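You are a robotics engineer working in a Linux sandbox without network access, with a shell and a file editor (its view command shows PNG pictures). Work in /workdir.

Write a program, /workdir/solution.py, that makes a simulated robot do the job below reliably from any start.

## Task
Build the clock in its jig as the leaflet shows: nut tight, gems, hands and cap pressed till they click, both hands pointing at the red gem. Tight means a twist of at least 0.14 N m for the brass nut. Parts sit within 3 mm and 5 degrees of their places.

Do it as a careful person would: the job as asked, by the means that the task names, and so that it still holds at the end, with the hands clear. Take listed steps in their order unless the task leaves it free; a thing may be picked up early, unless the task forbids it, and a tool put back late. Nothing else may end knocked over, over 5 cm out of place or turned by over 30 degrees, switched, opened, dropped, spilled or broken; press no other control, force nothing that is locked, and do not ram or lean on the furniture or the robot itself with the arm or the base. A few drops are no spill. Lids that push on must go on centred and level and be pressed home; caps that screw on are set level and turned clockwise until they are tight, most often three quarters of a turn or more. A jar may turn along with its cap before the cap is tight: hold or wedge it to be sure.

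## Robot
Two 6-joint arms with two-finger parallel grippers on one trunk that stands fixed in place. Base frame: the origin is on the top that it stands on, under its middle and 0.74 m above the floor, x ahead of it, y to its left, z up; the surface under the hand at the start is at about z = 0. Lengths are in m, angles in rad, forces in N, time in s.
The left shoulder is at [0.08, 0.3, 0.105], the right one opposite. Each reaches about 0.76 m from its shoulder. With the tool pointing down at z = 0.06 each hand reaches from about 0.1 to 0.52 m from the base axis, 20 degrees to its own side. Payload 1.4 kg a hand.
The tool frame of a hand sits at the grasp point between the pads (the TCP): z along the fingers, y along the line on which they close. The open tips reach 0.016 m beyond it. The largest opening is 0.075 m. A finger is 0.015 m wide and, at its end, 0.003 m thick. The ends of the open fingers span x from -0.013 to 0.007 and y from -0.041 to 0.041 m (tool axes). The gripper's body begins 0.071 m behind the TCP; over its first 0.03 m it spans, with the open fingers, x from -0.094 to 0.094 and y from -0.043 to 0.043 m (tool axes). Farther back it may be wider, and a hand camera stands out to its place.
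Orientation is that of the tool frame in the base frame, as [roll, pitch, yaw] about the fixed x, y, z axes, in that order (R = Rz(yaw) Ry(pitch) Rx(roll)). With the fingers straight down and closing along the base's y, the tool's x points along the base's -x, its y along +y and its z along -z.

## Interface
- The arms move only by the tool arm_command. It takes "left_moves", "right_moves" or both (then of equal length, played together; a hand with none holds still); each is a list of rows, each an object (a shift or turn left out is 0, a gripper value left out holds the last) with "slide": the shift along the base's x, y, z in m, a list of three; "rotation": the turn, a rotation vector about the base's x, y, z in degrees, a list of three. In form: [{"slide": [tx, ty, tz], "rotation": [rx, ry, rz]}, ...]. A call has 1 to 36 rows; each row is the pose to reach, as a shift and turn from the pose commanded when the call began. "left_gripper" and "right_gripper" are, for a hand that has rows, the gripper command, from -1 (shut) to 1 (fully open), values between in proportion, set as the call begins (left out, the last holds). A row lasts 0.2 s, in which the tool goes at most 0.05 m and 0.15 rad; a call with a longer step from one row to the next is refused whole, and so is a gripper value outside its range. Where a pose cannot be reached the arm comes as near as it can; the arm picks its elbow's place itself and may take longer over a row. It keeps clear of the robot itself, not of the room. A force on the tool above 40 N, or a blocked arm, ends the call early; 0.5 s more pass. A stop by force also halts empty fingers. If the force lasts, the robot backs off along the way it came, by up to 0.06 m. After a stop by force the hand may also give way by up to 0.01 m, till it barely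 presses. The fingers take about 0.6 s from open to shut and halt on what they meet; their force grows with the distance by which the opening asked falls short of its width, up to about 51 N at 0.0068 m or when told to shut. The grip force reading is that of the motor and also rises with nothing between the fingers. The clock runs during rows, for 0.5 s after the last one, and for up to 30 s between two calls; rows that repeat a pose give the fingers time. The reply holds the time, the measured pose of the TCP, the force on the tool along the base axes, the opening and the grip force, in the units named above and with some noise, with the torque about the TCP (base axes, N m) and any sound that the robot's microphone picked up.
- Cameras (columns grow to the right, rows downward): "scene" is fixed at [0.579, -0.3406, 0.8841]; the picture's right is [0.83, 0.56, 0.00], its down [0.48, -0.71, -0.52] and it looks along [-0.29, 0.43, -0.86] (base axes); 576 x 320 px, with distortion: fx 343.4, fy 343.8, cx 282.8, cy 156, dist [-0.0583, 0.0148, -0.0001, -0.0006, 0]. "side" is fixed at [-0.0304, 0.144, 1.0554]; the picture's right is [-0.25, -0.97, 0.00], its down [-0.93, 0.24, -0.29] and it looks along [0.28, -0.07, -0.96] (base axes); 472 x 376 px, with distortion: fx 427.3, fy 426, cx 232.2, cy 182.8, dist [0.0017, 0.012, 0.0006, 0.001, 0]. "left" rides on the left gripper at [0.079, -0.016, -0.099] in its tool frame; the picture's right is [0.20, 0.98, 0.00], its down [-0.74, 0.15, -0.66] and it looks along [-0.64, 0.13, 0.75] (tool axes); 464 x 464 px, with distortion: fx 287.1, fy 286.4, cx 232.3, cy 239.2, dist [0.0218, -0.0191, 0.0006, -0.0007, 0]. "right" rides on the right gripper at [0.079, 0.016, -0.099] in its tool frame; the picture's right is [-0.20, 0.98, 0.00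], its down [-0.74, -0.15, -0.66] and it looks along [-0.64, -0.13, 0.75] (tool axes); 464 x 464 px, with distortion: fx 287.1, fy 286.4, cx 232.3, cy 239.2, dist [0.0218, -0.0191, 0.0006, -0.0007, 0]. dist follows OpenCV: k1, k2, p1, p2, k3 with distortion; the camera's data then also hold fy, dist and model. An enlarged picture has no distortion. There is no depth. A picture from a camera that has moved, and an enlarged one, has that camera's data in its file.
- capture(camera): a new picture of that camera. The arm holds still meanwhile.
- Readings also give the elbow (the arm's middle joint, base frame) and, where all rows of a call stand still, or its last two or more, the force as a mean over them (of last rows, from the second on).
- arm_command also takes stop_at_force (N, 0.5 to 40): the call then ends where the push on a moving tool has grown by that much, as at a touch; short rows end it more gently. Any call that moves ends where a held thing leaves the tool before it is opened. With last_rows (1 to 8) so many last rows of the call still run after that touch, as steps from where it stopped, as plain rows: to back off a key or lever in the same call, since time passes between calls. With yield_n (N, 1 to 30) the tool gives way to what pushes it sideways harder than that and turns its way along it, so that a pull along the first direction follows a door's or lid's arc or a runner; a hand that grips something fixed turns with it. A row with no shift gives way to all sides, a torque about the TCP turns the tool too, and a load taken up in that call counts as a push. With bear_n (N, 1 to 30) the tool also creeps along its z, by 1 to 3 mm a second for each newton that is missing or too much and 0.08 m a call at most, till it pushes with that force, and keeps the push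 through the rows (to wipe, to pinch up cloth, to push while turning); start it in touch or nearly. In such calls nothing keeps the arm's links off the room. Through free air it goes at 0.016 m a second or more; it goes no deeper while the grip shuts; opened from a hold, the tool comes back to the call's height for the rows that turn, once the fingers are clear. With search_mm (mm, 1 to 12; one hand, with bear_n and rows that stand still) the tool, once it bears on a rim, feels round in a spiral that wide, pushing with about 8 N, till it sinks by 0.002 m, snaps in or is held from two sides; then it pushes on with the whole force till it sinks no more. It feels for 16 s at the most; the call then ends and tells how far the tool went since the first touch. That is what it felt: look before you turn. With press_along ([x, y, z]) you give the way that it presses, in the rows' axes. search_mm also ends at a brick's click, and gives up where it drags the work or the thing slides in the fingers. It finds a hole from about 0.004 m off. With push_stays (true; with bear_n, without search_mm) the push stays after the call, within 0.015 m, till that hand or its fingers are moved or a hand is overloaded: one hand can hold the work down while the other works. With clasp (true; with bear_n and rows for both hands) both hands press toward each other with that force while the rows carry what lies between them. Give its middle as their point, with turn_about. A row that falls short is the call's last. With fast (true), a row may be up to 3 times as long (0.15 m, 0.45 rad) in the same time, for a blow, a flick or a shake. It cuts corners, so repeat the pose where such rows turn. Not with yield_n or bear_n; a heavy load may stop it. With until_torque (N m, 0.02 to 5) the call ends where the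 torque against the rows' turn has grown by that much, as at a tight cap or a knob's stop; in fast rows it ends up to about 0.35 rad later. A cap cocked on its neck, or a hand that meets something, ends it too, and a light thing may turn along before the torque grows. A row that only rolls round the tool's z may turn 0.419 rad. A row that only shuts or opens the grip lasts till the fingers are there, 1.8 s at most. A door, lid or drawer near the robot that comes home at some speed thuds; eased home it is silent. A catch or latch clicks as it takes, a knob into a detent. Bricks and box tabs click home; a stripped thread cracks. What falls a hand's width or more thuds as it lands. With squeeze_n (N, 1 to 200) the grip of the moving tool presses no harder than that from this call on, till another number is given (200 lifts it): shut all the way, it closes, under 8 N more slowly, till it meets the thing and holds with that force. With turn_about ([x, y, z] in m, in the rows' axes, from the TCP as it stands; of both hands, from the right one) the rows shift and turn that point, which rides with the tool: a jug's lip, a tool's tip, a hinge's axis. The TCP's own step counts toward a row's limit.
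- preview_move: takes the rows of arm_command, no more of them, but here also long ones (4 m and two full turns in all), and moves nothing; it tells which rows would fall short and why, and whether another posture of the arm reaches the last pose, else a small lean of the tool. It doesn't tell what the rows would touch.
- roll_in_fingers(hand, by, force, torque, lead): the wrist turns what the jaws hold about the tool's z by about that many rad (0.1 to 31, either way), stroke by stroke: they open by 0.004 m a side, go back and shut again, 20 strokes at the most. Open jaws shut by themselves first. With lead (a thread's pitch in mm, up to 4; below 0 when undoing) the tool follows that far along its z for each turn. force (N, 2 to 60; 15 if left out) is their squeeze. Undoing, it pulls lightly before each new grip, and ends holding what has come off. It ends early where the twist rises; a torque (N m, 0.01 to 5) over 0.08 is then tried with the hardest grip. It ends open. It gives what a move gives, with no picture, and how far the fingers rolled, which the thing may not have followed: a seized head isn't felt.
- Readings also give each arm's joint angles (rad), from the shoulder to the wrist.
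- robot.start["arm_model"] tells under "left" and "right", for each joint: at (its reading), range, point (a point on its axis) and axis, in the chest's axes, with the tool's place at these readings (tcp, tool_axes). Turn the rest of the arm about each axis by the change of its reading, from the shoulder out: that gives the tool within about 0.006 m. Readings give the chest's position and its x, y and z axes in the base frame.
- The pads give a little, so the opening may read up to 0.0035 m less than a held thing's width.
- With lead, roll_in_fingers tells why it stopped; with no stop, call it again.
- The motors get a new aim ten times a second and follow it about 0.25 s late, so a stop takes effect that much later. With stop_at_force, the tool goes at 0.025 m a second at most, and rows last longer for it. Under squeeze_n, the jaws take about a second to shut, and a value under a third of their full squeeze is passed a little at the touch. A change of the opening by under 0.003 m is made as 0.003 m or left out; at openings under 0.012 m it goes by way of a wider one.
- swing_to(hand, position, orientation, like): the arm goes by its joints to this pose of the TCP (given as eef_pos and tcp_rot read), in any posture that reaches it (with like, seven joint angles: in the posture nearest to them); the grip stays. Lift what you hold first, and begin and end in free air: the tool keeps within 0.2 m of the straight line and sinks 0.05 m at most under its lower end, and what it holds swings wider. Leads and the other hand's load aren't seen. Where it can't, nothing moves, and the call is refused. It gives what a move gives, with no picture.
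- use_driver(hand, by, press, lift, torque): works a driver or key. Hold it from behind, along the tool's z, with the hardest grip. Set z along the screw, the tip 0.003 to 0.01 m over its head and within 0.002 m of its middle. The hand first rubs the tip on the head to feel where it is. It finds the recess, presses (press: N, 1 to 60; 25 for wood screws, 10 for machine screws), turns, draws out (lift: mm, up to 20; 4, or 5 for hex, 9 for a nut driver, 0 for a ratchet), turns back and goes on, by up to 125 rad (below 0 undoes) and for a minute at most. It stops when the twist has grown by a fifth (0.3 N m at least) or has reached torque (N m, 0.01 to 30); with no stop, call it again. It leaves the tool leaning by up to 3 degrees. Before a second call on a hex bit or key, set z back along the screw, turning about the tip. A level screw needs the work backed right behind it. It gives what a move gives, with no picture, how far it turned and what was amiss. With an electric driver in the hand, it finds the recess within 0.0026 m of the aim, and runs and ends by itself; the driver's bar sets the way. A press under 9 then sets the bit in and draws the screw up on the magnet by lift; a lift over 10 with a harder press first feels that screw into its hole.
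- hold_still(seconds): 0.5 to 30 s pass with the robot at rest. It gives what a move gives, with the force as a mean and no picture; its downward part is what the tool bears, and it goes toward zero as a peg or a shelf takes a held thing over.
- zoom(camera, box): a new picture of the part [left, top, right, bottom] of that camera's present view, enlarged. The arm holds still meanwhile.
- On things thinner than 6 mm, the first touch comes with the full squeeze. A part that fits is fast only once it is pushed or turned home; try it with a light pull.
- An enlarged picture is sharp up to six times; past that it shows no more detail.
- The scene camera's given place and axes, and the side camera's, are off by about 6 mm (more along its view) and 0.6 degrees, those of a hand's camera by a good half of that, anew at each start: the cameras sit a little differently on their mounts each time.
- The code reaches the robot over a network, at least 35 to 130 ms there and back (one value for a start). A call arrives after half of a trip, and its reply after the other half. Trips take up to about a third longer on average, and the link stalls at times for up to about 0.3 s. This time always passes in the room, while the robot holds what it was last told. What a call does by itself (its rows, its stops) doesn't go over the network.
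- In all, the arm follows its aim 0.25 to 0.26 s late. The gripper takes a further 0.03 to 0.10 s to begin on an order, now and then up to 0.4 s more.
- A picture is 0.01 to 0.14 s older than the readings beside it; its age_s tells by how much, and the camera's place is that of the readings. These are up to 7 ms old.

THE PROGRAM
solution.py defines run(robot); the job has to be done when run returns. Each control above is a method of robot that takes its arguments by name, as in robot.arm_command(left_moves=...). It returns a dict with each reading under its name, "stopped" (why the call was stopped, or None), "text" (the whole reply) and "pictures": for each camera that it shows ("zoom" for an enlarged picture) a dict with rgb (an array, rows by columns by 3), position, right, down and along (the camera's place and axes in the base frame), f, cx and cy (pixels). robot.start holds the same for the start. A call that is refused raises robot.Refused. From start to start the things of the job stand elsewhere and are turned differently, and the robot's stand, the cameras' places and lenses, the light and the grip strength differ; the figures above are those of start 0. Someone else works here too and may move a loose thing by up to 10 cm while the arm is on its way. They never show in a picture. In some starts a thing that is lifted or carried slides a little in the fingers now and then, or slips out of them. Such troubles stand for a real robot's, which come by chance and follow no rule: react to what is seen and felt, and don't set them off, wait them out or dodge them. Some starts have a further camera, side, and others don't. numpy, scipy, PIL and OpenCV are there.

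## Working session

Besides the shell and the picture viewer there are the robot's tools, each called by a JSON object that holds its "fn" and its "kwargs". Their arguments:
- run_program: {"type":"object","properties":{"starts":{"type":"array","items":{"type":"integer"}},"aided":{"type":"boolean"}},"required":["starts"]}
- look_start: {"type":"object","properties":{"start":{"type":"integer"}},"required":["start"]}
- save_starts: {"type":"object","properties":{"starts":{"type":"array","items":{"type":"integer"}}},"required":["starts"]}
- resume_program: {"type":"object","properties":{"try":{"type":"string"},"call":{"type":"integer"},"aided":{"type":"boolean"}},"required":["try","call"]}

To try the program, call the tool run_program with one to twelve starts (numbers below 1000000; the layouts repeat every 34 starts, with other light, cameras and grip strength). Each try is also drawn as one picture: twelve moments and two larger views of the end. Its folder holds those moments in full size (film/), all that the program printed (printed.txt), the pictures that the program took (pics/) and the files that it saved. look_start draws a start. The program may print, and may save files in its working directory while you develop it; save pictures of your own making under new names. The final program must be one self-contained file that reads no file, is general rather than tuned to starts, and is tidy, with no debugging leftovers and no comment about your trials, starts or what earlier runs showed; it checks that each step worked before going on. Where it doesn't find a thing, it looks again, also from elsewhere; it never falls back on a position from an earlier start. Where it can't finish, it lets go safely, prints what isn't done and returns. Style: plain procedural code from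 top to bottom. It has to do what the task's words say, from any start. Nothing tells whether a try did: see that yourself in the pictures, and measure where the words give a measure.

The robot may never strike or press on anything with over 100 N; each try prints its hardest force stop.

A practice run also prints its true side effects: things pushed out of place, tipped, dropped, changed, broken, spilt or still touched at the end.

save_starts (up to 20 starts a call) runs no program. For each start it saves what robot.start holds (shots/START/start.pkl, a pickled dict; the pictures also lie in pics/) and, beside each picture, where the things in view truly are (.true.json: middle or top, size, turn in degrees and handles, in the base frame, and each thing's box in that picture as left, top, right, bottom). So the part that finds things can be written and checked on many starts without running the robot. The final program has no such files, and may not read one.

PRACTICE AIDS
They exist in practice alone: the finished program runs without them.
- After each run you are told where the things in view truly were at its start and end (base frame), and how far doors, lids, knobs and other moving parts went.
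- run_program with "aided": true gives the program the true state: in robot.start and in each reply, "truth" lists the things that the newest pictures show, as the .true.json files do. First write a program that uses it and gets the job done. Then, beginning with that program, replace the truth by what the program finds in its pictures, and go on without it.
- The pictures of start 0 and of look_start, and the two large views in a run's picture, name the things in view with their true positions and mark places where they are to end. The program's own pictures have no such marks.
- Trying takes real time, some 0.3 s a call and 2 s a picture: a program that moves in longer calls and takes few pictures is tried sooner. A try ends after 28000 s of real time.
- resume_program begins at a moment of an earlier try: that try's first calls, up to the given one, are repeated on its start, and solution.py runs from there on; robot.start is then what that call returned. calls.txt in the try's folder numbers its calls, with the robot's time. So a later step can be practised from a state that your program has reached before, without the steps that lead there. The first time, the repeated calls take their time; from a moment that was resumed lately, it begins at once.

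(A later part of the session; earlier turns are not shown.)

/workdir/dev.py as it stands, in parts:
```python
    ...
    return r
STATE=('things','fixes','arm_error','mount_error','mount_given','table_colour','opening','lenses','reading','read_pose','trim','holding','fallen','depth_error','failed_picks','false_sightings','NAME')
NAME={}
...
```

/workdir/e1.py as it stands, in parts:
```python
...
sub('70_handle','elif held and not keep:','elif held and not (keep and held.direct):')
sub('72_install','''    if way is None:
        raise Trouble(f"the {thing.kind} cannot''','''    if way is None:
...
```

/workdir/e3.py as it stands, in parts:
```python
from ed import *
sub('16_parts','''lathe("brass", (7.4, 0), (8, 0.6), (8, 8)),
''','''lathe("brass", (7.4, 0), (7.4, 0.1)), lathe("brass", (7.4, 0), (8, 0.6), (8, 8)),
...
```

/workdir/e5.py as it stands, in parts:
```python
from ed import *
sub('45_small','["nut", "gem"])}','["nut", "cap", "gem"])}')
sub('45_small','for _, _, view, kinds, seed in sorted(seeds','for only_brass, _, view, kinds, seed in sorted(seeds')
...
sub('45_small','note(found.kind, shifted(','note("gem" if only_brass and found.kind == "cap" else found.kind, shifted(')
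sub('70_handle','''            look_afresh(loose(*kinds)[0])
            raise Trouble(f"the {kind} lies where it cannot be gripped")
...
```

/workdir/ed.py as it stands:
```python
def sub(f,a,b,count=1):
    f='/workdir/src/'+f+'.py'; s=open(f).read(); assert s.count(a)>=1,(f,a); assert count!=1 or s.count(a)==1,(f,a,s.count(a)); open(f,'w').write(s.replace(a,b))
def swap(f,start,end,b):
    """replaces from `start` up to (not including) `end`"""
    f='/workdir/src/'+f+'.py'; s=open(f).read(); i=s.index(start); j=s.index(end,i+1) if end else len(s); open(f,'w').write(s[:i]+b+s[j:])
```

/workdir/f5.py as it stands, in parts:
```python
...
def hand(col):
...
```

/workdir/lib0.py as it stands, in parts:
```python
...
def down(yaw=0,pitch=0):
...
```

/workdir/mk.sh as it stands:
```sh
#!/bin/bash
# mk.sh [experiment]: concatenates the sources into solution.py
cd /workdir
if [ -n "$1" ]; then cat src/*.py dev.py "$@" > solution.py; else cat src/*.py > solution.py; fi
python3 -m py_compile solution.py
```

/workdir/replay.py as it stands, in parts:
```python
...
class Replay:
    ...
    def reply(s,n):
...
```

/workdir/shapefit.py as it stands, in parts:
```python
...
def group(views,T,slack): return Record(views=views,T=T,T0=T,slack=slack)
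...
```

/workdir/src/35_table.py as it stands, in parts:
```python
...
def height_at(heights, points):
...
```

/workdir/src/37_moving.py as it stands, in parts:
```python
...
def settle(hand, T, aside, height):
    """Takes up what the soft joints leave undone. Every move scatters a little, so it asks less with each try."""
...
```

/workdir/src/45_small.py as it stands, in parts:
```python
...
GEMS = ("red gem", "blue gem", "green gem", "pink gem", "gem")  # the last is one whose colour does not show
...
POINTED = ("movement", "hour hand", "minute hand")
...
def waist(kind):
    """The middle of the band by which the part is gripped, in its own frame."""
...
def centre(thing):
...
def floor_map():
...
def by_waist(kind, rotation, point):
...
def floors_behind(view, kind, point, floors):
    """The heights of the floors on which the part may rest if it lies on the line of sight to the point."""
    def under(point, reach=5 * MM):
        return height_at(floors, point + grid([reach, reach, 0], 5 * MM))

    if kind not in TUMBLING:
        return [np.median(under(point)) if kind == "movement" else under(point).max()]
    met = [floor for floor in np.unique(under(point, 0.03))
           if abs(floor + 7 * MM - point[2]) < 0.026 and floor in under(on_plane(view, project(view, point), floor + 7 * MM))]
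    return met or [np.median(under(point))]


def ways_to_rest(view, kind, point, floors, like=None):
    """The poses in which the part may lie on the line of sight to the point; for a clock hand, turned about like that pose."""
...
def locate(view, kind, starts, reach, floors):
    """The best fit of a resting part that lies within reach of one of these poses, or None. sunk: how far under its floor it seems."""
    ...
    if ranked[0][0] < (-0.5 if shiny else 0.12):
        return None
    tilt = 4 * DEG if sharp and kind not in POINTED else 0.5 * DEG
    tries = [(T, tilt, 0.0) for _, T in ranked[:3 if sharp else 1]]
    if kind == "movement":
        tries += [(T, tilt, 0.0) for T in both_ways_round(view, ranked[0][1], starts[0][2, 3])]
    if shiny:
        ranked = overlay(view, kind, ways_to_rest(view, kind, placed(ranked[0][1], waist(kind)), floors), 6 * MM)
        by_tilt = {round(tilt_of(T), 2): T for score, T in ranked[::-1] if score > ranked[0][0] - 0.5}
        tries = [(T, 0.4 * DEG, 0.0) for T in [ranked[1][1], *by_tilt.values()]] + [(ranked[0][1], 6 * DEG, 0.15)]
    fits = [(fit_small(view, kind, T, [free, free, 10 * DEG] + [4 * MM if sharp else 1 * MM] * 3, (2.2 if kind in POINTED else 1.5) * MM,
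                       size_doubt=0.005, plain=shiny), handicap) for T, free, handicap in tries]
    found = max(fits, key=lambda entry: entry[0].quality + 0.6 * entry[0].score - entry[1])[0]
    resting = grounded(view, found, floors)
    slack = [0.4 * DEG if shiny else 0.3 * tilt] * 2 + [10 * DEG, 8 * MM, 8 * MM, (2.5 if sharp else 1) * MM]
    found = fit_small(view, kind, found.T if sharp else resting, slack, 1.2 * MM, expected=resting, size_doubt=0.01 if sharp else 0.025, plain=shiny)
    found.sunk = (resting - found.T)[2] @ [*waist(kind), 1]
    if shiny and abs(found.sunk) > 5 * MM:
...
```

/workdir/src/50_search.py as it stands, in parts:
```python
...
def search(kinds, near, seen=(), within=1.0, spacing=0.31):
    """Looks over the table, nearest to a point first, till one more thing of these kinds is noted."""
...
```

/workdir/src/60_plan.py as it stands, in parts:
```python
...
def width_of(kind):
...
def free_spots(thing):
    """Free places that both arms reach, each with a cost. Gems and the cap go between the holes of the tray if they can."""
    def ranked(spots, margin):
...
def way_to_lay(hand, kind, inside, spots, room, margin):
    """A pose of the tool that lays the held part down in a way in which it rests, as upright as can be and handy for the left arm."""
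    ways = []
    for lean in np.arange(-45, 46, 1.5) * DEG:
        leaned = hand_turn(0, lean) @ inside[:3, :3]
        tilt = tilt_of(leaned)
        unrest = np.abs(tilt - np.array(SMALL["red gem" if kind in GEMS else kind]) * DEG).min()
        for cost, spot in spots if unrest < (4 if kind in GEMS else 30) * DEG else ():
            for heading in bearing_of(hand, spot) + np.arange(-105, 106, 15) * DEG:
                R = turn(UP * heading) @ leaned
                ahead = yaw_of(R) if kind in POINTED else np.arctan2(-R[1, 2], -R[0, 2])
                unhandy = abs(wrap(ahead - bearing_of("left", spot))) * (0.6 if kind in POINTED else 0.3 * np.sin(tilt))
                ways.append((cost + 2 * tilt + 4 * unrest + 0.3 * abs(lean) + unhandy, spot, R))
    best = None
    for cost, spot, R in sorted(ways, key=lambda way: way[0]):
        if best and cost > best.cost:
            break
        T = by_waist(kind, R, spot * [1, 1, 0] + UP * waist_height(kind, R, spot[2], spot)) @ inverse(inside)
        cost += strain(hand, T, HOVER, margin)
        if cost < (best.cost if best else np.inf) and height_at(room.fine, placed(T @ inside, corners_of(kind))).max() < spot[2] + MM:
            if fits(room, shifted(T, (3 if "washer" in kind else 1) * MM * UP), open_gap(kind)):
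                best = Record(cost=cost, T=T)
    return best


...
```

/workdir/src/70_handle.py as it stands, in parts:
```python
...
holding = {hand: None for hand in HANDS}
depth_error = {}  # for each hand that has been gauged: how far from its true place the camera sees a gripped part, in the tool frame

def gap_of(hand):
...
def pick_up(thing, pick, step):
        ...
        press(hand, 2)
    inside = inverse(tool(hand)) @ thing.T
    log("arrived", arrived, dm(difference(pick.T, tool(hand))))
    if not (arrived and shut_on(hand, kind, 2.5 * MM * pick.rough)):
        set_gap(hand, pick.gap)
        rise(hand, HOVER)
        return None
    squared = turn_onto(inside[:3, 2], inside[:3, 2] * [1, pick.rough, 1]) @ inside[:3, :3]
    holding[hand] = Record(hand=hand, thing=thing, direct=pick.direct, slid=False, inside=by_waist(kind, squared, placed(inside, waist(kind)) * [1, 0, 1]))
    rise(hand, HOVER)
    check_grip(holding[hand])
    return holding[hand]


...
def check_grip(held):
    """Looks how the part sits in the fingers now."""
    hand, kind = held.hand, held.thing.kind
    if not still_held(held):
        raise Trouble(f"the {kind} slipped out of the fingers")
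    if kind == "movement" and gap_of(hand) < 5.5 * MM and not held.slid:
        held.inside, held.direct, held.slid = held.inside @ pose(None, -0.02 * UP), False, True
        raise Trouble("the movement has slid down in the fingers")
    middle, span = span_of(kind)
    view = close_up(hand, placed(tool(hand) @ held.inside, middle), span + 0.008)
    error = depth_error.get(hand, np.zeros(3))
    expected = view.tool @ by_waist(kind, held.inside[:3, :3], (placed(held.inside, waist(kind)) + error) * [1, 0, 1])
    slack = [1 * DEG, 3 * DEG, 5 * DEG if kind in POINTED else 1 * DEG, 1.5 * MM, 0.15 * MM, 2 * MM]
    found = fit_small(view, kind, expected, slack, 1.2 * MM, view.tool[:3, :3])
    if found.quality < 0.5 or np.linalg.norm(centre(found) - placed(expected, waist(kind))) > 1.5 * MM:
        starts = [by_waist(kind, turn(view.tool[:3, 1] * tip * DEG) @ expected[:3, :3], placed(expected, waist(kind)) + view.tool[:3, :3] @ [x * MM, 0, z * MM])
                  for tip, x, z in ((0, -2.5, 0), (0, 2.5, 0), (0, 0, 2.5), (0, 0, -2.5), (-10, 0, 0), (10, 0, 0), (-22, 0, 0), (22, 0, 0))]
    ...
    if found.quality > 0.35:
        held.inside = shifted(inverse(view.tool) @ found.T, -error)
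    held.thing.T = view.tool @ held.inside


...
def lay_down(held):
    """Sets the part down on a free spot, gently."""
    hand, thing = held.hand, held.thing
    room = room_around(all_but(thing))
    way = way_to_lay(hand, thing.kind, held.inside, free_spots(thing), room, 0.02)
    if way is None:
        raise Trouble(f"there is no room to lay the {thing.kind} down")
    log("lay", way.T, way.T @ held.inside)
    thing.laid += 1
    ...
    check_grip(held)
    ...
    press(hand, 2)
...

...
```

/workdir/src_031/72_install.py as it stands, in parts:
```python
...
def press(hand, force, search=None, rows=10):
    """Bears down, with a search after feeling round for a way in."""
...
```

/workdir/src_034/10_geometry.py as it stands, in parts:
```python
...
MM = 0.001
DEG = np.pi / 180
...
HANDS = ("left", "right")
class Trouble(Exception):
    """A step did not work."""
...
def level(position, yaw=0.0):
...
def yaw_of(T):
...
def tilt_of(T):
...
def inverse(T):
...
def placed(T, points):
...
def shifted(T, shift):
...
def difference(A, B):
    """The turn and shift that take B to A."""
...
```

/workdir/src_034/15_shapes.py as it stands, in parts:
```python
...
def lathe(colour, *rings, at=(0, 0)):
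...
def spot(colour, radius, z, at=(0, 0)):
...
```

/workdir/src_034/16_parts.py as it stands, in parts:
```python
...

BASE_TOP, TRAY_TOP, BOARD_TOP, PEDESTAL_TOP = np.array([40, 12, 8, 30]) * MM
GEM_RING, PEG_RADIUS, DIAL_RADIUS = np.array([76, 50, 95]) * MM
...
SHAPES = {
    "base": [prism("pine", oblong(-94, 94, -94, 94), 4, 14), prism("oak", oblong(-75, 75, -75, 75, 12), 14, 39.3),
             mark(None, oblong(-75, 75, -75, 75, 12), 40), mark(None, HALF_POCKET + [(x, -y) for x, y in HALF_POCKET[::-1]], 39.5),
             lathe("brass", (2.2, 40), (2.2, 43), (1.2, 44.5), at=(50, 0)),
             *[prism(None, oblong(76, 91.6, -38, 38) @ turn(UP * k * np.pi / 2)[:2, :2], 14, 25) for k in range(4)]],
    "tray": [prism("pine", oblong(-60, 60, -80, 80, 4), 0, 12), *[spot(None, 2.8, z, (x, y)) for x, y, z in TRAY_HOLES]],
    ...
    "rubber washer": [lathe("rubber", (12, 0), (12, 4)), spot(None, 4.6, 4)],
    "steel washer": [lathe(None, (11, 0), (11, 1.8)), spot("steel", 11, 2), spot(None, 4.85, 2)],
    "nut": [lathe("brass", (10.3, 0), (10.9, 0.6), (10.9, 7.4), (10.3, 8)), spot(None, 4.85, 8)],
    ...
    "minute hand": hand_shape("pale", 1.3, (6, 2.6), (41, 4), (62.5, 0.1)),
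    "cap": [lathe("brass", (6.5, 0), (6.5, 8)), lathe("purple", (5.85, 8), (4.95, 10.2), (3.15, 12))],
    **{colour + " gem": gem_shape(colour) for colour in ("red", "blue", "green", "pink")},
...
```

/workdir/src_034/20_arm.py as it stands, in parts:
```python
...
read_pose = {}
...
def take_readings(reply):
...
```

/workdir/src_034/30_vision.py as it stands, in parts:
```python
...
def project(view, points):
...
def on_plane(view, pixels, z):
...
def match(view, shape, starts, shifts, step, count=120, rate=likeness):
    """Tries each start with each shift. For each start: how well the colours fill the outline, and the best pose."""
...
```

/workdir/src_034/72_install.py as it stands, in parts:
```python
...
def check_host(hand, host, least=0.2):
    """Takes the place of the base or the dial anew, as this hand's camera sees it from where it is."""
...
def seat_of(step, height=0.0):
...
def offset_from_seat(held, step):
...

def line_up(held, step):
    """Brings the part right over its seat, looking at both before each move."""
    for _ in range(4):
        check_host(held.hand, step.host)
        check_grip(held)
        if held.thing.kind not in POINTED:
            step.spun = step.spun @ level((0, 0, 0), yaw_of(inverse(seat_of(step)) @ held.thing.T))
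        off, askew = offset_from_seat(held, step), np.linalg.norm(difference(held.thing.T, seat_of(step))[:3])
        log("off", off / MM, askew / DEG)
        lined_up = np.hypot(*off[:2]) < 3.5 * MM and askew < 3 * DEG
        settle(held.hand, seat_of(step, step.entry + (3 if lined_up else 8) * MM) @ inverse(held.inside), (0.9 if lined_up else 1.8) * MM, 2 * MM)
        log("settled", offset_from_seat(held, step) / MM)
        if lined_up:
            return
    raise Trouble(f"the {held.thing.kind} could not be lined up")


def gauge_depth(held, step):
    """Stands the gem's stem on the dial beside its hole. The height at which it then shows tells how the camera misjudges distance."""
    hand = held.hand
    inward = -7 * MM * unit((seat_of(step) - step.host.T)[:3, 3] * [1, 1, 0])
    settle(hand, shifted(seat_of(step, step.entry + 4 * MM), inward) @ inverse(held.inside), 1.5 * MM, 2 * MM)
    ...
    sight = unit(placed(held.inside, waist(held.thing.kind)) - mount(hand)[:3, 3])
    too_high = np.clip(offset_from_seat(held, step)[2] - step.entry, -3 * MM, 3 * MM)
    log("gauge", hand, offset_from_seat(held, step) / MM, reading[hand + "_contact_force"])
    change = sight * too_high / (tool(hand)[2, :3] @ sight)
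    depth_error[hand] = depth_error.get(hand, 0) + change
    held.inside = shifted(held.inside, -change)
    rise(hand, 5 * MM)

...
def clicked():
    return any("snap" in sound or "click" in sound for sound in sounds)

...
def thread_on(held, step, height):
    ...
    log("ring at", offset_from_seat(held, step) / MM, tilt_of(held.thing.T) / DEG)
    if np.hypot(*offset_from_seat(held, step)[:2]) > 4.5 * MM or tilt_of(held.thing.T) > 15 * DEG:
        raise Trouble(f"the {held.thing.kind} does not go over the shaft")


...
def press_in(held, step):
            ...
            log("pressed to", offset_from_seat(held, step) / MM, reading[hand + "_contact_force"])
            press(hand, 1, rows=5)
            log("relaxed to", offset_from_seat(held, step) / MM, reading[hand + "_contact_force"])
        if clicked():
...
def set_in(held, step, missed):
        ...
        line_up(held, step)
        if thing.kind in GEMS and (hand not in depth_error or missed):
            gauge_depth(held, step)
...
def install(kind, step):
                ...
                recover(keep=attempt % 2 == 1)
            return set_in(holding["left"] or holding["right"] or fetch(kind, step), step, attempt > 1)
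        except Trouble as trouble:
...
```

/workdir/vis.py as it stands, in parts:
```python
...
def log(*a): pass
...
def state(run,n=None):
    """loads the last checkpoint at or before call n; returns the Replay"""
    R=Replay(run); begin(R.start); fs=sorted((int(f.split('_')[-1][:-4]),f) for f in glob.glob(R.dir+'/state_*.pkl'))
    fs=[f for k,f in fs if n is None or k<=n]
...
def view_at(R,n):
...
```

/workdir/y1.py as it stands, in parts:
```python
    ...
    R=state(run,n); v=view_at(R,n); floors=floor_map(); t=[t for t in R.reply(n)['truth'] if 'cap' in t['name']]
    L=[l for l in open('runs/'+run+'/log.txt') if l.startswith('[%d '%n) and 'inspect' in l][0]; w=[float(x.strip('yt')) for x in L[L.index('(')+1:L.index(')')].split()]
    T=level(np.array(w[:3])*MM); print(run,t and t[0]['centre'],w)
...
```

View /workdir/v/a.png

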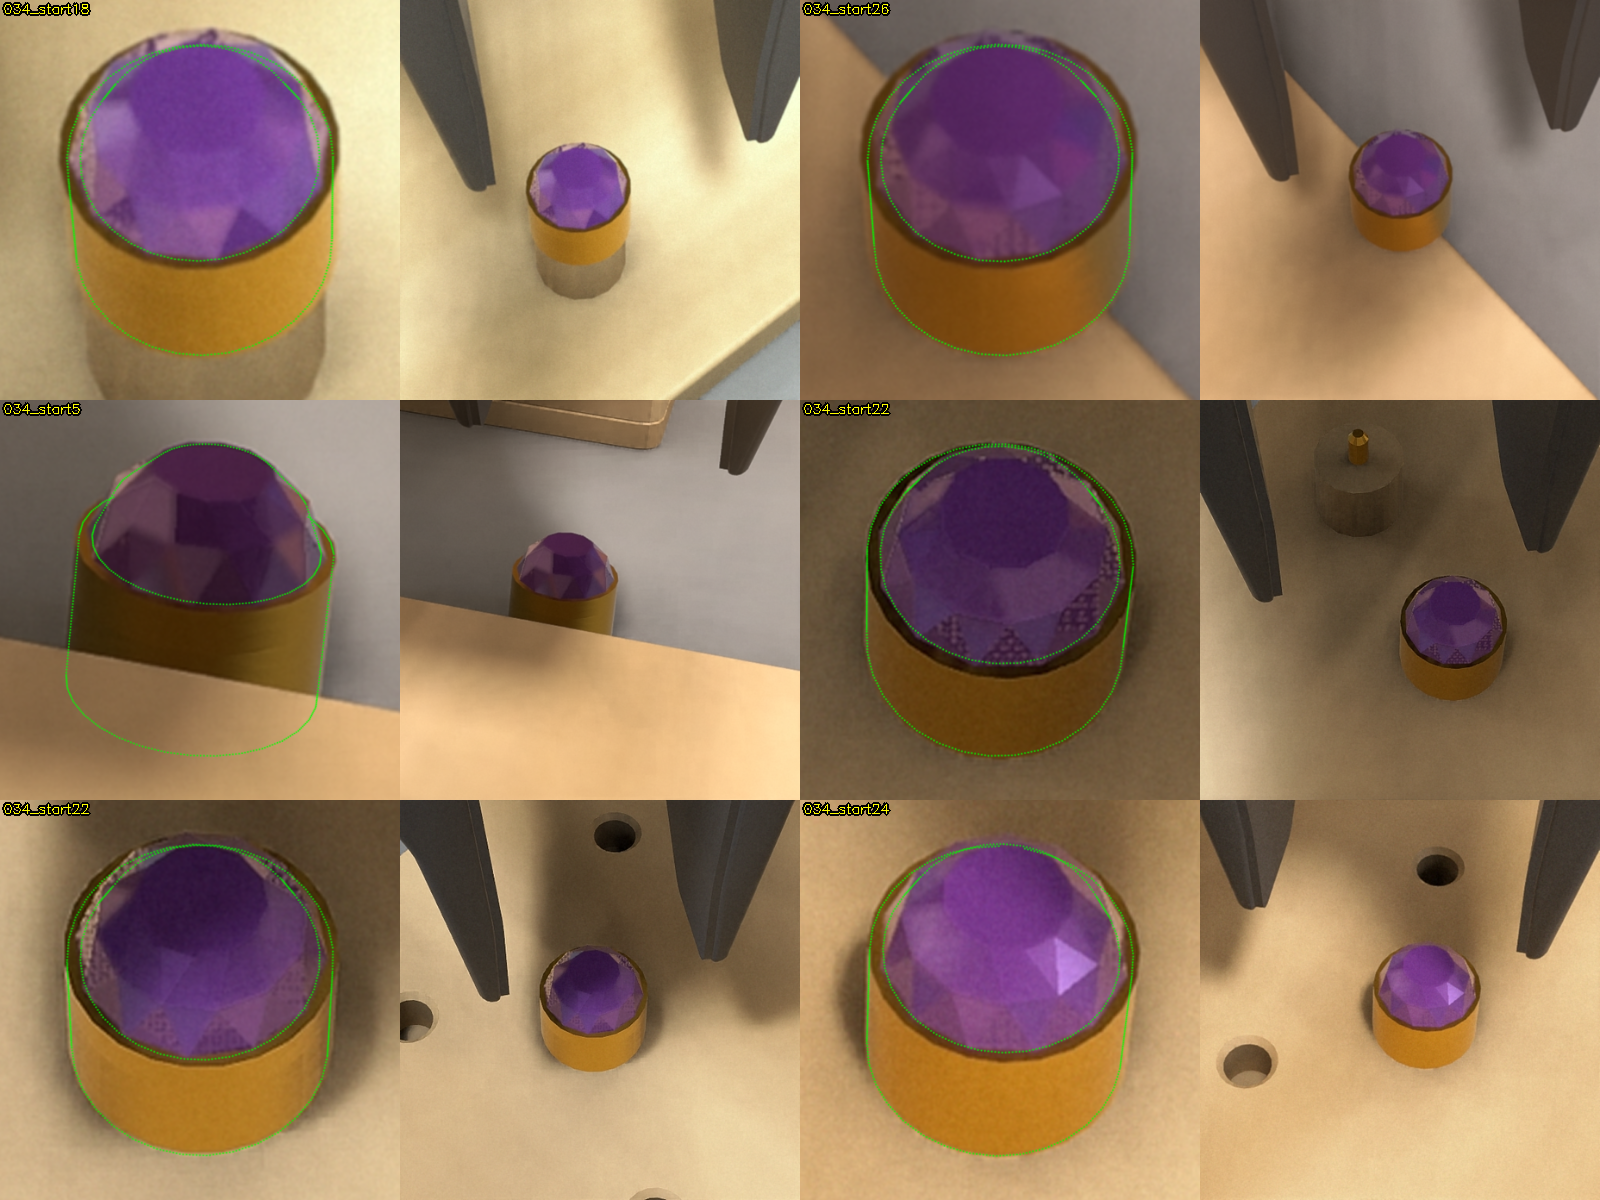

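```bash
cd /workdir; python3 - <<'E'
from ed import *
sub('45_small','''        by_tilt = {round(tilt_of(T), 2): T for score, T in ranked[::-1] if score > ranked[0][0] - 0.5}
        tries = [(T, 0.4 * DEG, 0.0) for T in [ranked[1][1], *by_tilt.values()]]''','''        by_tilt_and_floor = {(round(tilt_of(T), 2), round(placed(inverse(view.T) @ T, waist(kind))[2], 3)): T
                             for score, T in ranked[::-1] if score > ranked[0][0] - 0.5}
        tries = [(T, 0.4 * DEG, 0.0) for T in [ranked[1][1], *by_tilt_and_floor.values()]]''')
E
cat > y5.py <<'E'
from vis import *
import re
cases=[]
for d in sorted(glob.glob('runs/03[134]_*')+glob.glob('runs/029_*')+glob.glob('runs/030_*')):
    if not glob.glob(d+'/state_*.pkl'): continue
    for l in open(d+'/log.txt'):
        m=re.match(r'\[(\d+) .*\] inspect (left|right) cap \((.*?)\)',l)
        if m: cases.append((d[5:],int(m.group(1)),[float(x.strip('yt')) for x in m.group(3).split()]))
V={'old':SHAPES['cap'],'rim':SHAPES['cap']+[spot(None,6.5,8)],'rim2':[lathe("brass", (6.5, 0), (6.5, 8)),spot(None,6.5,8), lathe("purple", (5.85, 8), (5.1, 10.2), (3.2, 12.3))]}
res={k:[] for k in V}
for run,n,w in cases:
    R=state(run,n); v=view_at(R,n); floors=floor_map(); t=[t for t in R.reply(n).get('truth') or [] if 'cap' in t['name']]
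    if not t: continue
    out=''
    for k,sh in V.items():
        SHAPES['cap']=sh; th=Record(kind='cap',T=level(np.array(w[:3])*MM))
        f=locate(v,'cap',ways_to_rest(v,'cap',centre(th),floors),.013,floors)
        if f: e=(f.T[2,3]+f.sunk)/MM-(t[0]['centre'][2]*1000-6); res[k].append((f.quality,f.sunk/MM,abs(e)>3 and t[0]['tilt']<5))
        out+=' | %s q%.2f s%.2f sunk%.1f e%.0f t%.0f'%(k,f.quality,f.score,f.sunk/MM,e,tilt_of(f.T)/DEG) if f else ' | None'
    print(run[1:3]+run[9:],n,t[0]['tilt'],out)
for k,r in res.items(): print(k,len(r),np.mean(r,0),np.std(r,0))
E
time python3 y5.py
```

```text
334 745 0  | old q0.89 s0.68 sunk0.8 e0 t5 | None | rim2 q0.88 s0.67 sunk-0.5 e0 t0
334 763 0  | old q0.91 s0.55 sunk-0.5 e0 t4 | None | rim2 q0.66 s0.71 sunk2.9 e0 t2
334 767 0  | old q0.70 s0.73 sunk2.7 e0 t0 | rim q0.68 s0.74 sunk2.8 e0 t1 | rim2 q0.70 s0.78 sunk2.7 e0 t1
334 769 0  | old q0.75 s0.78 sunk2.6 e0 t0 | rim q0.74 s0.68 sunk2.3 e0 t1 | rim2 q0.78 s0.80 sunk1.6 e0 t0
339 1089 125  | old q0.73 s0.91 sunk0.4 e10 t124 | rim q0.73 s0.91 sunk0.4 e10 t124 | rim2 q0.70 s0.90 sunk1.9 e10 t124
339 1104 121  | old q0.70 s0.88 sunk-1.7 e9 t123 | rim q0.70 s0.88 sunk-1.7 e9 t123 | rim2 q0.68 s0.89 sunk0.5 e9 t123
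339 1108 121  | old q0.65 s0.70 sunk2.1 e9 t124 | rim q0.65 s0.59 sunk0.9 e9 t124 | rim2 q0.67 s0.65 sunk1.2 e9 t125
339 1122 88  | old q0.64 s0.83 sunk4.1 e6 t89 | rim q0.66 s0.78 sunk1.3 e6 t89 | rim2 q0.66 s0.86 sunk1.7 e6 t90
3414 1102 0  | old q0.75 s0.81 sunk2.9 e0 t1 | None | rim2 q0.78 s0.83 sunk2.6 e0 t1
3414 1117 0  | old q0.62 s0.76 sunk3.4 e0 t1 | rim q0.63 s0.73 sunk3.4 e0 t1 | rim2 q0.69 s0.79 sunk2.5 e0 t1
3414 1122 0  | old q0.66 s0.79 sunk3.9 e0 t0 | rim q0.68 s0.81 sunk4.0 e0 t1 | rim2 q0.75 s0.88 sunk3.1 e0 t0
3418 954 0  | old q0.54 s0.73 sunk-0.4 e-10 t0 | rim q0.69 s0.74 sunk3.1 e0 t0 | rim2 q0.71 s0.84 sunk2.8 e0 t0
3418 956 0  | old q0.55 s0.73 sunk-1.0 e-10 t0 | rim q0.70 s0.72 sunk2.7 e0 t0 | rim2 q0.73 s0.81 sunk2.8 e0 t0
3421 720 0  | old q0.77 s0.88 sunk2.0 e0 t1 | rim q0.74 s0.70 sunk1.7 e0 t0 | rim2 q0.75 s0.90 sunk1.9 e0 t0
3422 923 0  | old q0.82 s0.77 sunk3.4 e0 t1 | rim q0.84 s0.77 sunk3.3 e0 t0 | rim2 q0.86 s0.84 sunk2.7 e0 t1
3422 937 0  | old q0.64 s0.77 sunk3.6 e0 t1 | rim q0.66 s0.73 sunk2.7 e0 t1 | rim2 q0.81 s0.78 sunk1.7 e0 t1
3422 942 0  | old q0.69 s0.83 sunk3.0 e0 t0 | rim q0.72 s0.76 sunk2.3 e0 t0 | rim2 q0.72 s0.91 sunk2.4 e0 t0
3423 705 0  | old q0.74 s0.87 sunk2.4 e0 t0 | rim q0.67 s0.82 sunk1.5 e0 t0 | rim2 q0.67 s0.89 sunk2.3 e0 t1
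3423 707 0  | old q0.72 s0.88 sunk2.2 e0 t1 | rim q0.69 s0.83 sunk1.0 e0 t0 | rim2 q0.65 s0.91 sunk1.9 e0 t1
3424 1669 0  | old q0.69 s0.84 sunk3.2 e0 t1 | rim q0.63 s0.78 sunk2.9 e0 t0 | rim2 q0.63 s0.82 sunk3.8 e0 t1
3424 1685 0  | old q0.65 s0.84 sunk1.8 e0 t0 | rim q0.60 s0.80 sunk0.9 e0 t1 | rim2 q0.61 s0.85 sunk1.8 e0 t1
3424 1690 0  | old q0.66 s0.81 sunk3.6 e0 t0 | rim q0.69 s0.75 sunk2.8 e0 t1 | rim2 q0.75 s0.89 sunk2.6 e0 t1
3425 1006 0  | old q0.85 s0.72 sunk-0.9 e0 t0 | None | rim2 q0.64 s0.76 sunk4.5 e0 t3
3425 1023 0  | old q0.67 s0.60 sunk3.5 e0 t3 | None | None
3425 1029 0  | old q0.80 s0.88 sunk1.9 e0 t1 | rim q0.82 s0.75 sunk1.6 e0 t0 | rim2 q0.81 s0.90 sunk1.3 e0 t0
3426 839 0  | old q0.57 s0.69 sunk1.2 e-8 t0 | rim q0.58 s0.61 sunk0.9 e-8 t0 | rim2 q0.57 s0.83 sunk1.1 e-8 t1
3426 845 0  | old q0.56 s0.73 sunk0.4 e-8 t0 | rim q0.67 s0.60 sunk3.3 e0 t1 | rim2 q0.69 s0.85 sunk3.4 e0 t1
3426 985 0  | old q0.63 s0.76 sunk-0.6 e-8 t0 | rim q0.65 s0.69 sunk3.6 e0 t0 | rim2 q0.59 s0.84 sunk-1.0 e-8 t1
3426 990 0  | old q0.67 s0.56 sunk3.1 e0 t0 | None | rim2 q0.73 s0.58 sunk2.7 e0 t1
3426 1007 0  | old q0.72 s0.73 sunk-0.3 e0 t1 | rim q0.73 s0.43 sunk-1.0 e0 t1 | rim2 q0.71 s0.73 sunk-0.7 e0 t1
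3426 1012 0  | old q0.84 s0.84 sunk1.6 e0 t0 | rim q0.87 s0.74 sunk1.6 e0 t0 | rim2 q0.89 s0.85 sunk1.2 e0 t0
345 718 0  | old q0.54 s0.70 sunk0.8 e0 t0 | None | rim2 q0.56 s0.65 sunk-0.5 e0 t0
345 734 0  | old q0.71 s0.87 sunk0.8 e0 t0 | rim q0.66 s0.83 sunk0.5 e0 t1 | rim2 q0.66 s0.85 sunk0.8 e0 t1
345 737 0  | old q0.73 s0.80 sunk2.5 e0 t0 | rim q0.77 s0.76 sunk2.5 e0 t0 | rim2 q0.77 s0.86 sunk2.4 e0 t0
old 34 [0.7  1.72 0.15] [0.09 1.61 0.35]
rim 27 [0.7  1.9  0.04] [0.07 1.35 0.19]
rim2 33 [0.71 1.88 0.06] [0.08 1.25 0.24]
real	0m36.756s
user	0m36.665s
sys	0m0.176s
```

```bash
cd /workdir; python3 - <<'E'
s=open('y5.py').read()
i=s.index('V={'); j=s.index('\n',i)
s=s[:i]+'''def cap(r,h,*dome,rim=True): return [lathe("brass",(r,0),(r,h))]+[spot(None,r,h)]*rim+[lathe("purple",*dome)]
V={'a':cap(6.4,7.9,(5.75,7.9),(5,10),(3.15,12.05)),'b':cap(6.4,8,(5.8,8),(5,10.2),(3.1,12.3)),'c':cap(6.4,8,(5.8,8),(5,10.2),(3.1,12.3),rim=False),'d':cap(6.45,8,(5.75,8),(5,10.2),(3.1,12))}'''+s[j:]
open('y5.py','w').write(s)
E
python3 y5.py | grep -E "None|e-|^[a-d] "
```

```text
3418 954 0  | a q0.65 s0.86 sunk2.6 e0 t0 | b q0.72 s0.84 sunk2.1 e0 t0 | c q0.53 s0.74 sunk-1.1 e-10 t0 | d q0.63 s0.86 sunk3.8 e0 t0
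3425 1023 0  | a q0.51 s0.80 sunk0.0 e0 t1 | None | c q0.60 s0.59 sunk2.4 e0 t3 | d q0.51 s0.79 sunk0.0 e0 t0
3426 839 0  | a q0.56 s0.81 sunk0.0 e-8 t1 | b q0.70 s0.82 sunk2.7 e0 t0 | c q0.55 s0.72 sunk0.4 e-8 t1 | d q0.55 s0.82 sunk0.1 e-8 t1
3426 985 0  | a q0.61 s0.87 sunk3.4 e0 t0 | b q0.61 s0.87 sunk4.0 e0 t0 | c q0.64 s0.78 sunk-0.8 e-8 t0 | d q0.56 s0.84 sunk-2.0 e-8 t1
3426 990 0  | a q0.71 s0.61 sunk1.7 e0 t1 | b q0.73 s0.61 sunk1.5 e0 t1 | c q0.71 s0.56 sunk1.9 e0 t0 | d q0.60 s0.65 sunk-1.5 e-8 t1
a 34 [0.68 1.08 0.03] [0.08 1.35 0.17]
b 33 [0.7  1.44 0.  ] [0.08 1.27 0.  ]
c 34 [0.69 1.44 0.09] [0.08 1.62 0.28]
d 34 [0.66 1.76 0.09] [0.08 1.67 0.28]
```

```bash
cd /workdir; python3 - <<'E'
from ed import *
sub('16_parts','''[lathe("brass", (6.5, 0), (6.5, 8)), lathe("purple", (5.85, 8), (4.95, 10.2), (3.15, 12))]''','''[lathe("brass", (6.4, 0), (6.4, 8)), spot(None, 6.4, 8), lathe("purple", (5.8, 8), (5, 10.2), (3.1, 12.3))]''')
sub('16_parts','BASE_TOP, TRAY_TOP, BOARD_TOP, PEDESTAL_TOP = np.array([40, 12, 8, 30]) * MM','BASE_TOP, TRAY_TOP, BOARD_TOP, POST_TOP, PEDESTAL_TOP = np.array([40, 12, 8, 18, 30]) * MM')
sub('16_parts','''[lathe(None, (11, 0), (11, 1.8)), spot("steel", 11, 2)''','''[lathe(None, (11.1, 0), (11.1, 1.8)), spot("steel", 11.1, 2)''')
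sub('45_small','''    met = [floor''','''    if kind == "cap" and abs(height_at(floors, on_plane(view, project(view, point), POST_TOP + 5 * MM)[0]) - POST_TOP) < MM:
        return [POST_TOP]
    met = [floor''')
# rings
swap('72_install','def line_up','def gauge_depth','''def line_up(held, step):
    """Brings the part right over its seat, looking at both before each move. A ring gets a last look before it goes down."""
    near = False
    for looks in range(6):
        check_host(held.hand, step.host)
        check_grip(held)
        if held.thing.kind not in POINTED:
            step.spun = step.spun @ level((0, 0, 0), yaw_of(inverse(seat_of(step)) @ held.thing.T))
        off, askew = offset_from_seat(held, step), np.linalg.norm(difference(held.thing.T, seat_of(step))[:3])
        log("off", off / MM, askew / DEG)
        if near and np.hypot(*off[:2]) < (0.6 + 0.3 * looks) * MM:
            return
        near = np.hypot(*off[:2]) < 3.5 * MM and askew < 3 * DEG
        settle(held.hand, seat_of(step, step.entry + (3 if near else 8) * MM) @ inverse(held.inside), (0.9 if near else 1.8) * MM, 2 * MM)
        log("settled", offset_from_seat(held, step) / MM)
        if near and not step.drop:
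            return
    raise Trouble(f"the {held.thing.kind} could not be lined up")


''')
sub('72_install','''> 15 * DEG:
        raise Trouble(f"the {held.thing.kind} does not go over''','''> 15 * DEG:
        held.direct = False
        raise Trouble(f"the {held.thing.kind} does not go over''')
# gauges
sub('70_handle','''depth_error = {}  # for each hand that has been gauged: how far from its true place the camera sees a gripped part, in the tool frame''',
'''depth_errors = {hand: [] for hand in HANDS}  # how far from its true place the camera has seen a gripped part, in the tool frame''')
sub('70_handle','''    holding[hand] = Record(hand=hand, thing=thing, direct=pick.direct, slid=False, inside=by_waist(kind, squared, placed(inside, waist(kind)) * [1, 0, 1]))''',
'''    holding[hand] = Record(hand=hand, thing=thing, direct=pick.direct, slid=False, error=np.median(depth_errors[hand] or [np.zeros(3)], axis=0),
                           inside=by_waist(kind, squared, placed(inside, waist(kind)) * [1, 0, 1]))''')
sub('70_handle','''    error = depth_error.get(hand, np.zeros(3))
''','')
sub('70_handle','waist(kind)) + error) *','waist(kind)) + held.error) *')
sub('70_handle','found.T, -error)','found.T, -held.error)')
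sub('72_install','''np.clip(offset_from_seat(held, step)[2] - step.entry, -3 * MM, 3 * MM)''','''np.clip(offset_from_seat(held, step)[2] - step.entry, -5 * MM, 5 * MM)''')
sub('72_install','''    depth_error[hand] = depth_error.get(hand, 0) + change
    held.inside = shifted(held.inside, -change)
''','''    held.inside, held.error = shifted(held.inside, -change), held.error + change
    if not crooked(held):
        depth_errors[hand].append(held.error)
''')
sub('72_install','''def gauge_depth''','''def crooked(held):
    """Whether the gem sits askew between the pads."""
    return abs(held.inside[1, 2]) > np.sin(4 * DEG) or gap_of(held.hand) > width_of(held.thing.kind)


def gauge_depth''')
sub('72_install','(hand not in depth_error or missed)','(len(depth_errors[hand]) < 3 or missed or crooked(held))')
sub('72_install','step, attempt > 1)','step, attempt > 0)')
E
sed -i "s/'depth_error'/'depth_errors'/" dev.py
python3 - <<'E'
import glob,re,numpy as np
g=[]
for f in glob.glob('/workdir/runs/034_*/log.txt'):
    for l in open(f):
        m=re.search(r'gap (\w+ gem) 200 ([\d.]+)',l)
        if m: g.append(float(m.group(2)))
print(len(g),np.histogram(g,np.arange(12,19,.5)))
E
```

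```text
153 (array([ 0,  0,  0,  0, 22, 97, 26,  2,  6,  0,  0,  0,  0]), array([12. , 12.5, 13. , 13.5, 14. , 14.5, 15. , 15.5, 16. , 16.5, 17. ,
       17.5, 18. , 18.5]))
```

```bash
cd /workdir; python3 - <<'E'
from ed import *
sub('72_install','gap_of(held.hand) > width_of(held.thing.kind)\n','gap_of(held.hand) > width_of(held.thing.kind) - 0.6 * MM\n')
sub('60_plan','(4 if kind in GEMS else 30) * DEG','(4 if kind in GEMS else 55 if "washer" in kind else 30) * DEG')
sub('70_handle','''    way = way_to_lay(hand, thing.kind, held.inside, free_spots(thing), room, 0.02)
    if way is None:
        raise Trouble(f"there is no room to lay the {thing.kind} down")
''','''    way = way_to_lay(hand, thing.kind, held.inside, free_spots(thing), room, 0.02) or held.pick
''')
sub('70_handle','"""Sets the part down on a free spot, gently."""','"""Sets the part down gently on a free spot, or else where it came from."""')
sub('70_handle','Record(hand=hand, thing=thing, direct=pick.direct,','Record(hand=hand, thing=thing, pick=pick, direct=pick.direct,')
E
grep -h -o "'heard': '[^']*'" runs/03[34]_*/log.txt | sort | uniq -c; grep -c slipped runs/03[134]_*/log.txt | grep -v ":0"; grep -B7 -A6 "pop" runs/034_start33/log.txt | cut -c1-130 | head -60
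```

```text
      7 'heard': 'pop'
    251 'heard': 'snap'
[470 2006s] relaxed to [0.6, -0.9, 3.0] [-1.6, -0.2, 0.8]
[471 2024s] rubbed to [0.7, -0.7, 0.9] [-1.4, 0.5, 4.8]
[472 2042s] pressed to [-0.4, 0.9, -3.1] [3.8, -1.6, 27.9]
[473 2051s] relaxed to [0.6, -0.7, 2.7] [-1.9, 1.5, -0.5]
[474 2077s] rubbed to [-0.1, -0.7, 0.9] [0.0, -0.9, 5.6]
[475 2096s]   > arm_command {'bear_n': 28, 'press_along': [0, 0, -1]} {'heard': 'snap'}
[475 2096s] pressed to [-0.3, 1.1, -3.3] [3.8, -2.5, 27.9]
[476 2105s]   > arm_command {'bear_n': 1, 'press_along': [0, 0, -1]} {'heard': 'pop'}
[476 2105s] relaxed to [0.0, -0.6, 2.9] [-1.7, 0.8, 0.4]
[479 2109s] host dial q 0.54 r[-0.1, -0.1, 0.0] s[0.0, 0.4, -0.0]
[480 2110s] lies green gem (-0.6 -0.2 1.6 y-4.8 t0.4) 0.72 0.86
[480 2110s] placed True
[480 2110s] CHECKPOINT green gem
[481 2111s]   > preview_move {} {'every row is in reach': ''}
--
[646 2529s] touched at [0.2, 2.0, 2.7] [-0.3, 0.1, 6.6]
[647 2534s] rubbed to [-0.6, 1.1, 2.5] [-2.0, 0.6, 5.3]
[648 2545s] pressed to [-1.7, 3.5, -1.0] [3.1, -0.9, 28.5]
[649 2552s] relaxed to [0.0, -0.6, 3.8] [-3.3, 1.5, -0.4]
[650 2568s] rubbed to [0.1, -1.1, 0.1] [-0.5, 0.7, 5.5]
[651 2588s]   > arm_command {'bear_n': 28, 'press_along': [0, 0, -1]} {'heard': 'snap'}
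[651 2588s] pressed to [-0.6, 0.9, -3.6] [2.9, -0.2, 27.7]
[652 2597s]   > arm_command {'bear_n': 1, 'press_along': [0, 0, -1]} {'heard': 'pop'}
[652 2597s] relaxed to [0.4, -1.2, 1.4] [-2.5, 1.9, -0.2]
[655 2602s] host dial q 0.5 r[0.0, 0.1, 0.2] s[-0.6, -0.4, 0.7]
[656 2602s] lies pink gem (-0.4 0.1 3.1 y7.1 t0.8) 0.71 0.86
[656 2602s] placed True
[656 2602s] CHECKPOINT pink gem
[656 2603s] plan pink gem (323.0 -26.1 12.0 y4.3 t0.2) left (322.8 -26.3 30.3 y58.0 t179.8) lean 0.0 direct True rough False 0.08 
```

```bash
cd /workdir; grep -H "pop" runs/03[0-4]_*/log.txt runs/029_*/log.txt | cut -c1-140; python3 - <<'E'
from vis import *
R=Replay('034_start33')
for a,b,k in ((468,481,'green gem'),(646,657,'pink gem')):
    for n in range(a,b):
        r=R.calls[n-1][2]; take_readings(r); P=read_pose['left']
        tr=[t for t in r.get('truth') or [] if t['name']==k and np.linalg.norm(np.array(t['centre'][:2])-P[:2,3])<0.035]
        print(n,R.calls[n-1][0],R.calls[n-1][1].get('bear_n'),r.get('heard'),[(t['centre'],t['tilt']) for t in tr],round(P[2,3]*1000,1))
r=R.calls[475][2]; print(r['text'][-600:])
E
ls runs/034_start33 | head -20
```

```text
runs/033_start3/log.txt:[392 1511s]   > arm_command {'bear_n': 1, 'press_along': [0, 0, -1]} {'heard': 'pop'}
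runs/034_start14/log.txt:[673 2389s]   > arm_command {'bear_n': 1, 'press_along': [0, 0, -1]} {'heard': 'pop'}
runs/034_start21/log.txt:[625 2423s]   > arm_command {'bear_n': 1, 'press_along': [0, 0, -1]} {'heard': 'pop'}
runs/034_start22/log.txt:[467 1947s]   > arm_command {'bear_n': 1, 'press_along': [0, 0, -1]} {'heard': 'pop'}
runs/034_start22/log.txt:[569 2353s]   > arm_command {'bear_n': 1, 'press_along': [0, 0, -1]} {'heard': 'pop'}
runs/034_start33/log.txt:[476 2105s]   > arm_command {'bear_n': 1, 'press_along': [0, 0, -1]} {'heard': 'pop'}
runs/034_start33/log.txt:[652 2597s]   > arm_command {'bear_n': 1, 'press_along': [0, 0, -1]} {'heard': 'pop'}
runs/029_start2/log.txt:[350 1172s]   > arm_command {'bear_n': 1, 'press_along': [0, 0, -1]} {'heard': 'pop'}
468 arm_command 5 None [([0.298, 0.167, 0.051], 4)] 60.9
469 arm_command 28 None [([0.297, 0.167, 0.05], 4)] 56.2
470 arm_command 1 None [([0.298, 0.167, 0.052], 4)] 62.4
471 arm_command 5 None [([0.298, 0.167, 0.05], 4)] 60.3
472 arm_command 28 None [([0.298, 0.167, 0.05], 3)] 56.3
473 arm_command 1 None [([0.298, 0.167, 0.052], 4)] 62.1
474 arm_command 5 None [([0.298, 0.167, 0.05], 4)] 60.3
475 arm_command 28 snap [([0.298, 0.167, 0.05], 3)] 56.1
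476 arm_command 1 pop [([0.298, 0.166, 0.052], 4)] 62.3
477 arm_command None None [([0.297, 0.166, 0.05], 0)] 62.3
478 arm_command None None [([0.297, 0.166, 0.05], 0)] 94.4
479 capture None None [([0.297, 0.166, 0.05], 0)] 94.4
480 zoom None None [([0.297, 0.166, 0.05], 0)] 94.4
646 arm_command 5 None [([0.37, 0.165, 0.053], 1)] 61.8
647 arm_command 5 None [([0.37, 0.165, 0.053], 1)] 61.6
648 arm_command 28 None [([0.37, 0.165, 0.053], 1)] 58.1
649 arm_command 1 None [([0.372, 0.164, 0.053], 1)] 62.9
650 arm_command 5 None [([0.373, 0.164, 0.05], 0)] 59.2
651 arm_command 28 snap [([0.373, 0.164, 0.05], 0)] 55.5
652 arm_command 1 pop [([0.373, 0.164, 0.051], 0)] 60.5
653 arm_command None None [([0.373, 0.164, 0.05], 0)] 60.5
654 arm_command None None [([0.373, 0.164, 0.05], 0)] 93.9
655 capture None None [([0.373, 0.164, 0.05], 0)] 93.9
656 zoom None None [([0.373, 0.164, 0.05], 0)] 93.9
241, 0.0, 1.819, 1.136, 1.517, -0.012]
left_elbow: [0.133, 0.2609, 0.3611]
right_eef_pos: [0.0585, -0.6095, 0.1747]
right_tcp_rot: [-3.133, 0.192, 1.572]
right_contact_force: [0.2, 0.1, -0.1]
right_mean force: [0.22, -0.17, -0.13]
right_wrist_torque: [0.0, -0.02, 0.0]
right_finger_gap: 0.0749
right_grasp_force: 0.1
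right_joint angles: [-1.571, 0.152, 0.0, 1.447, 1.351, 1.58, 0.0]
right_elbow: [0.0601, -0.36, 0.366]
left joints allow a turn about the tool's z of: [2.094, -2.094]
chest position: [-0.0002, -0.0002, 0.1049]
chest axes: [[1.0, 0.0, 0.0], [0.0, 1.0, 0.0], [0.0, 0.0, 1.0]]
heard: pop
calls.txt
film
film.png
log.txt
pics
printed.txt
rec.pkl
solution.py
state_115.pkl
state_156.pkl
state_183.pkl
state_211.pkl
state_282.pkl
state_323.pkl
state_347.pkl
state_372.pkl
state_404.pkl
state_41.pkl
state_435.pkl
state_480.pkl
```

```bash
cd /workdir; python3 - <<'E'
from ed import *
sub('72_install','''    return any("snap" in sound or "click" in sound for sound in sounds)''','''    """Whether the part has clicked home and has not popped out again."""
    heard = " ".join(sounds)
    return max(heard.rfind("snap"), heard.rfind("click")) > heard.rfind("pop")''')
sub('72_install','''            press(hand, 1, rows=5)
            log("relaxed to"''','''            press(hand, 7, rows=5)
            log("relaxed to"''')
E
grep -n "press(hand, 1" src/*.py; sed -n '/^def press_in/,/^def press_on_top/p' src/72_install.py
```

```text
src/70_handle.py:101:    press(hand, 1)
src/72_install.py:165:        press(hand, 1)
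src/72_install.py:178:    press(hand, 1, rows=5)
def press_in(held, step):
    """Presses the part till it clicks, rubbing it over its seat while it doesn't. One that is in without a click is left there."""
    hand, entered = held.hand, max(step.entry - 3.5 * MM, 7.5 * MM)
    press(hand, 5)
    log("touched at", offset_from_seat(held, step) / MM, reading[hand + "_contact_force"])
    for stroke in STROKES:
        if stroke or np.hypot(*offset_from_seat(held, step)[:2]) > 0.9 * MM:
            rub(held, step, stroke)
        if not clicked() and offset_from_seat(held, step)[2] < entered:
            press(hand, PUSH)
            log("pressed to", offset_from_seat(held, step) / MM, reading[hand + "_contact_force"])
            press(hand, 7, rows=5)
            log("relaxed to", offset_from_seat(held, step) / MM, reading[hand + "_contact_force"])
        if clicked():
            return
    check_host(hand, step.host)
    check_grip(held)
    log("no click at", offset_from_seat(held, step) / MM)
    on_pin = step.entry > 0.01 and offset_from_seat(held, step)[2] < entered
    if np.linalg.norm(offset_from_seat(held, step) / ([3 * MM, 3 * MM, 1] if on_pin else [1.7 * MM, 1.7 * MM, 5 * MM])) > 1:
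        rise(hand, 5 * MM)
        if not clicked():
            raise Trouble(f"the {held.thing.kind} does not find its way in")
        press(hand, 1)


def press_on_top(held, step, force):
```

```bash
cd /workdir; python3 - <<'E'
from ed import *
sub('72_install','press(hand, 7, rows=5)','press(hand, 7 if clicked() else 1, rows=5)')
sub('72_install','''One that is in without a click is left there."""''','''One that is in without a click is left there.

    After the click some push is kept on, or the hand would pull the part out again as it springs back.
    """''')
E
echo "LIMIT=4600" > none.py; ./mk.sh none.py; python3 lint.py solution.py; timeout 560 python3 cov.py 33 13 18 3 9
```

```text
undefined BLOB in resume
unused globals ['LIMIT', '_', 'go_on']
33 5s green@210,-135,31:l0.9>1 l0.0 | hour @501,77,0:NONE | minut@487,-22,0:r1.3>0 l0.0
13 9s nut@406,-140,0:l1.5 | green@341,20,30:lR1.6>31 l0.3 | hour @467,-37,0:r0.9>0 l0.1 | minut@465,-136,0:r0.3>0 l0.1 | cap@367,-209,0:r0.0>0 l0.1
18 13s green@296,13,134:rR0.1>118 l1.7>90 r1.5>31 r0.4>0 r0.0>0 r0.0>0 LOOP | minut@457,-94,0:r0.6>0 l0.0 | cap@402,-153,0:r0.0>0 l0.1
3 10s pink @364,-57,89:r1.6>90 l1.1>31 l0.3 | hour @496,36,0:l2.0 | minut@491,-61,0:r0.9>0 l0.1 | cap@407,-172,125:rR1.4>124 l1.8>89 l1.5>12 l0.1
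9 12s steel@412,-163,0:r1.8 | nut@417,-215,0:r0.0>0 l0.2 | hour @467,-102,0:r0.6>0 l0.4 | minut@476,-200,0:r0.2>0 l0.4 | cap@393,-298,124:rR1.3>125 l1.7>91 l1.5>12 l0.6
```

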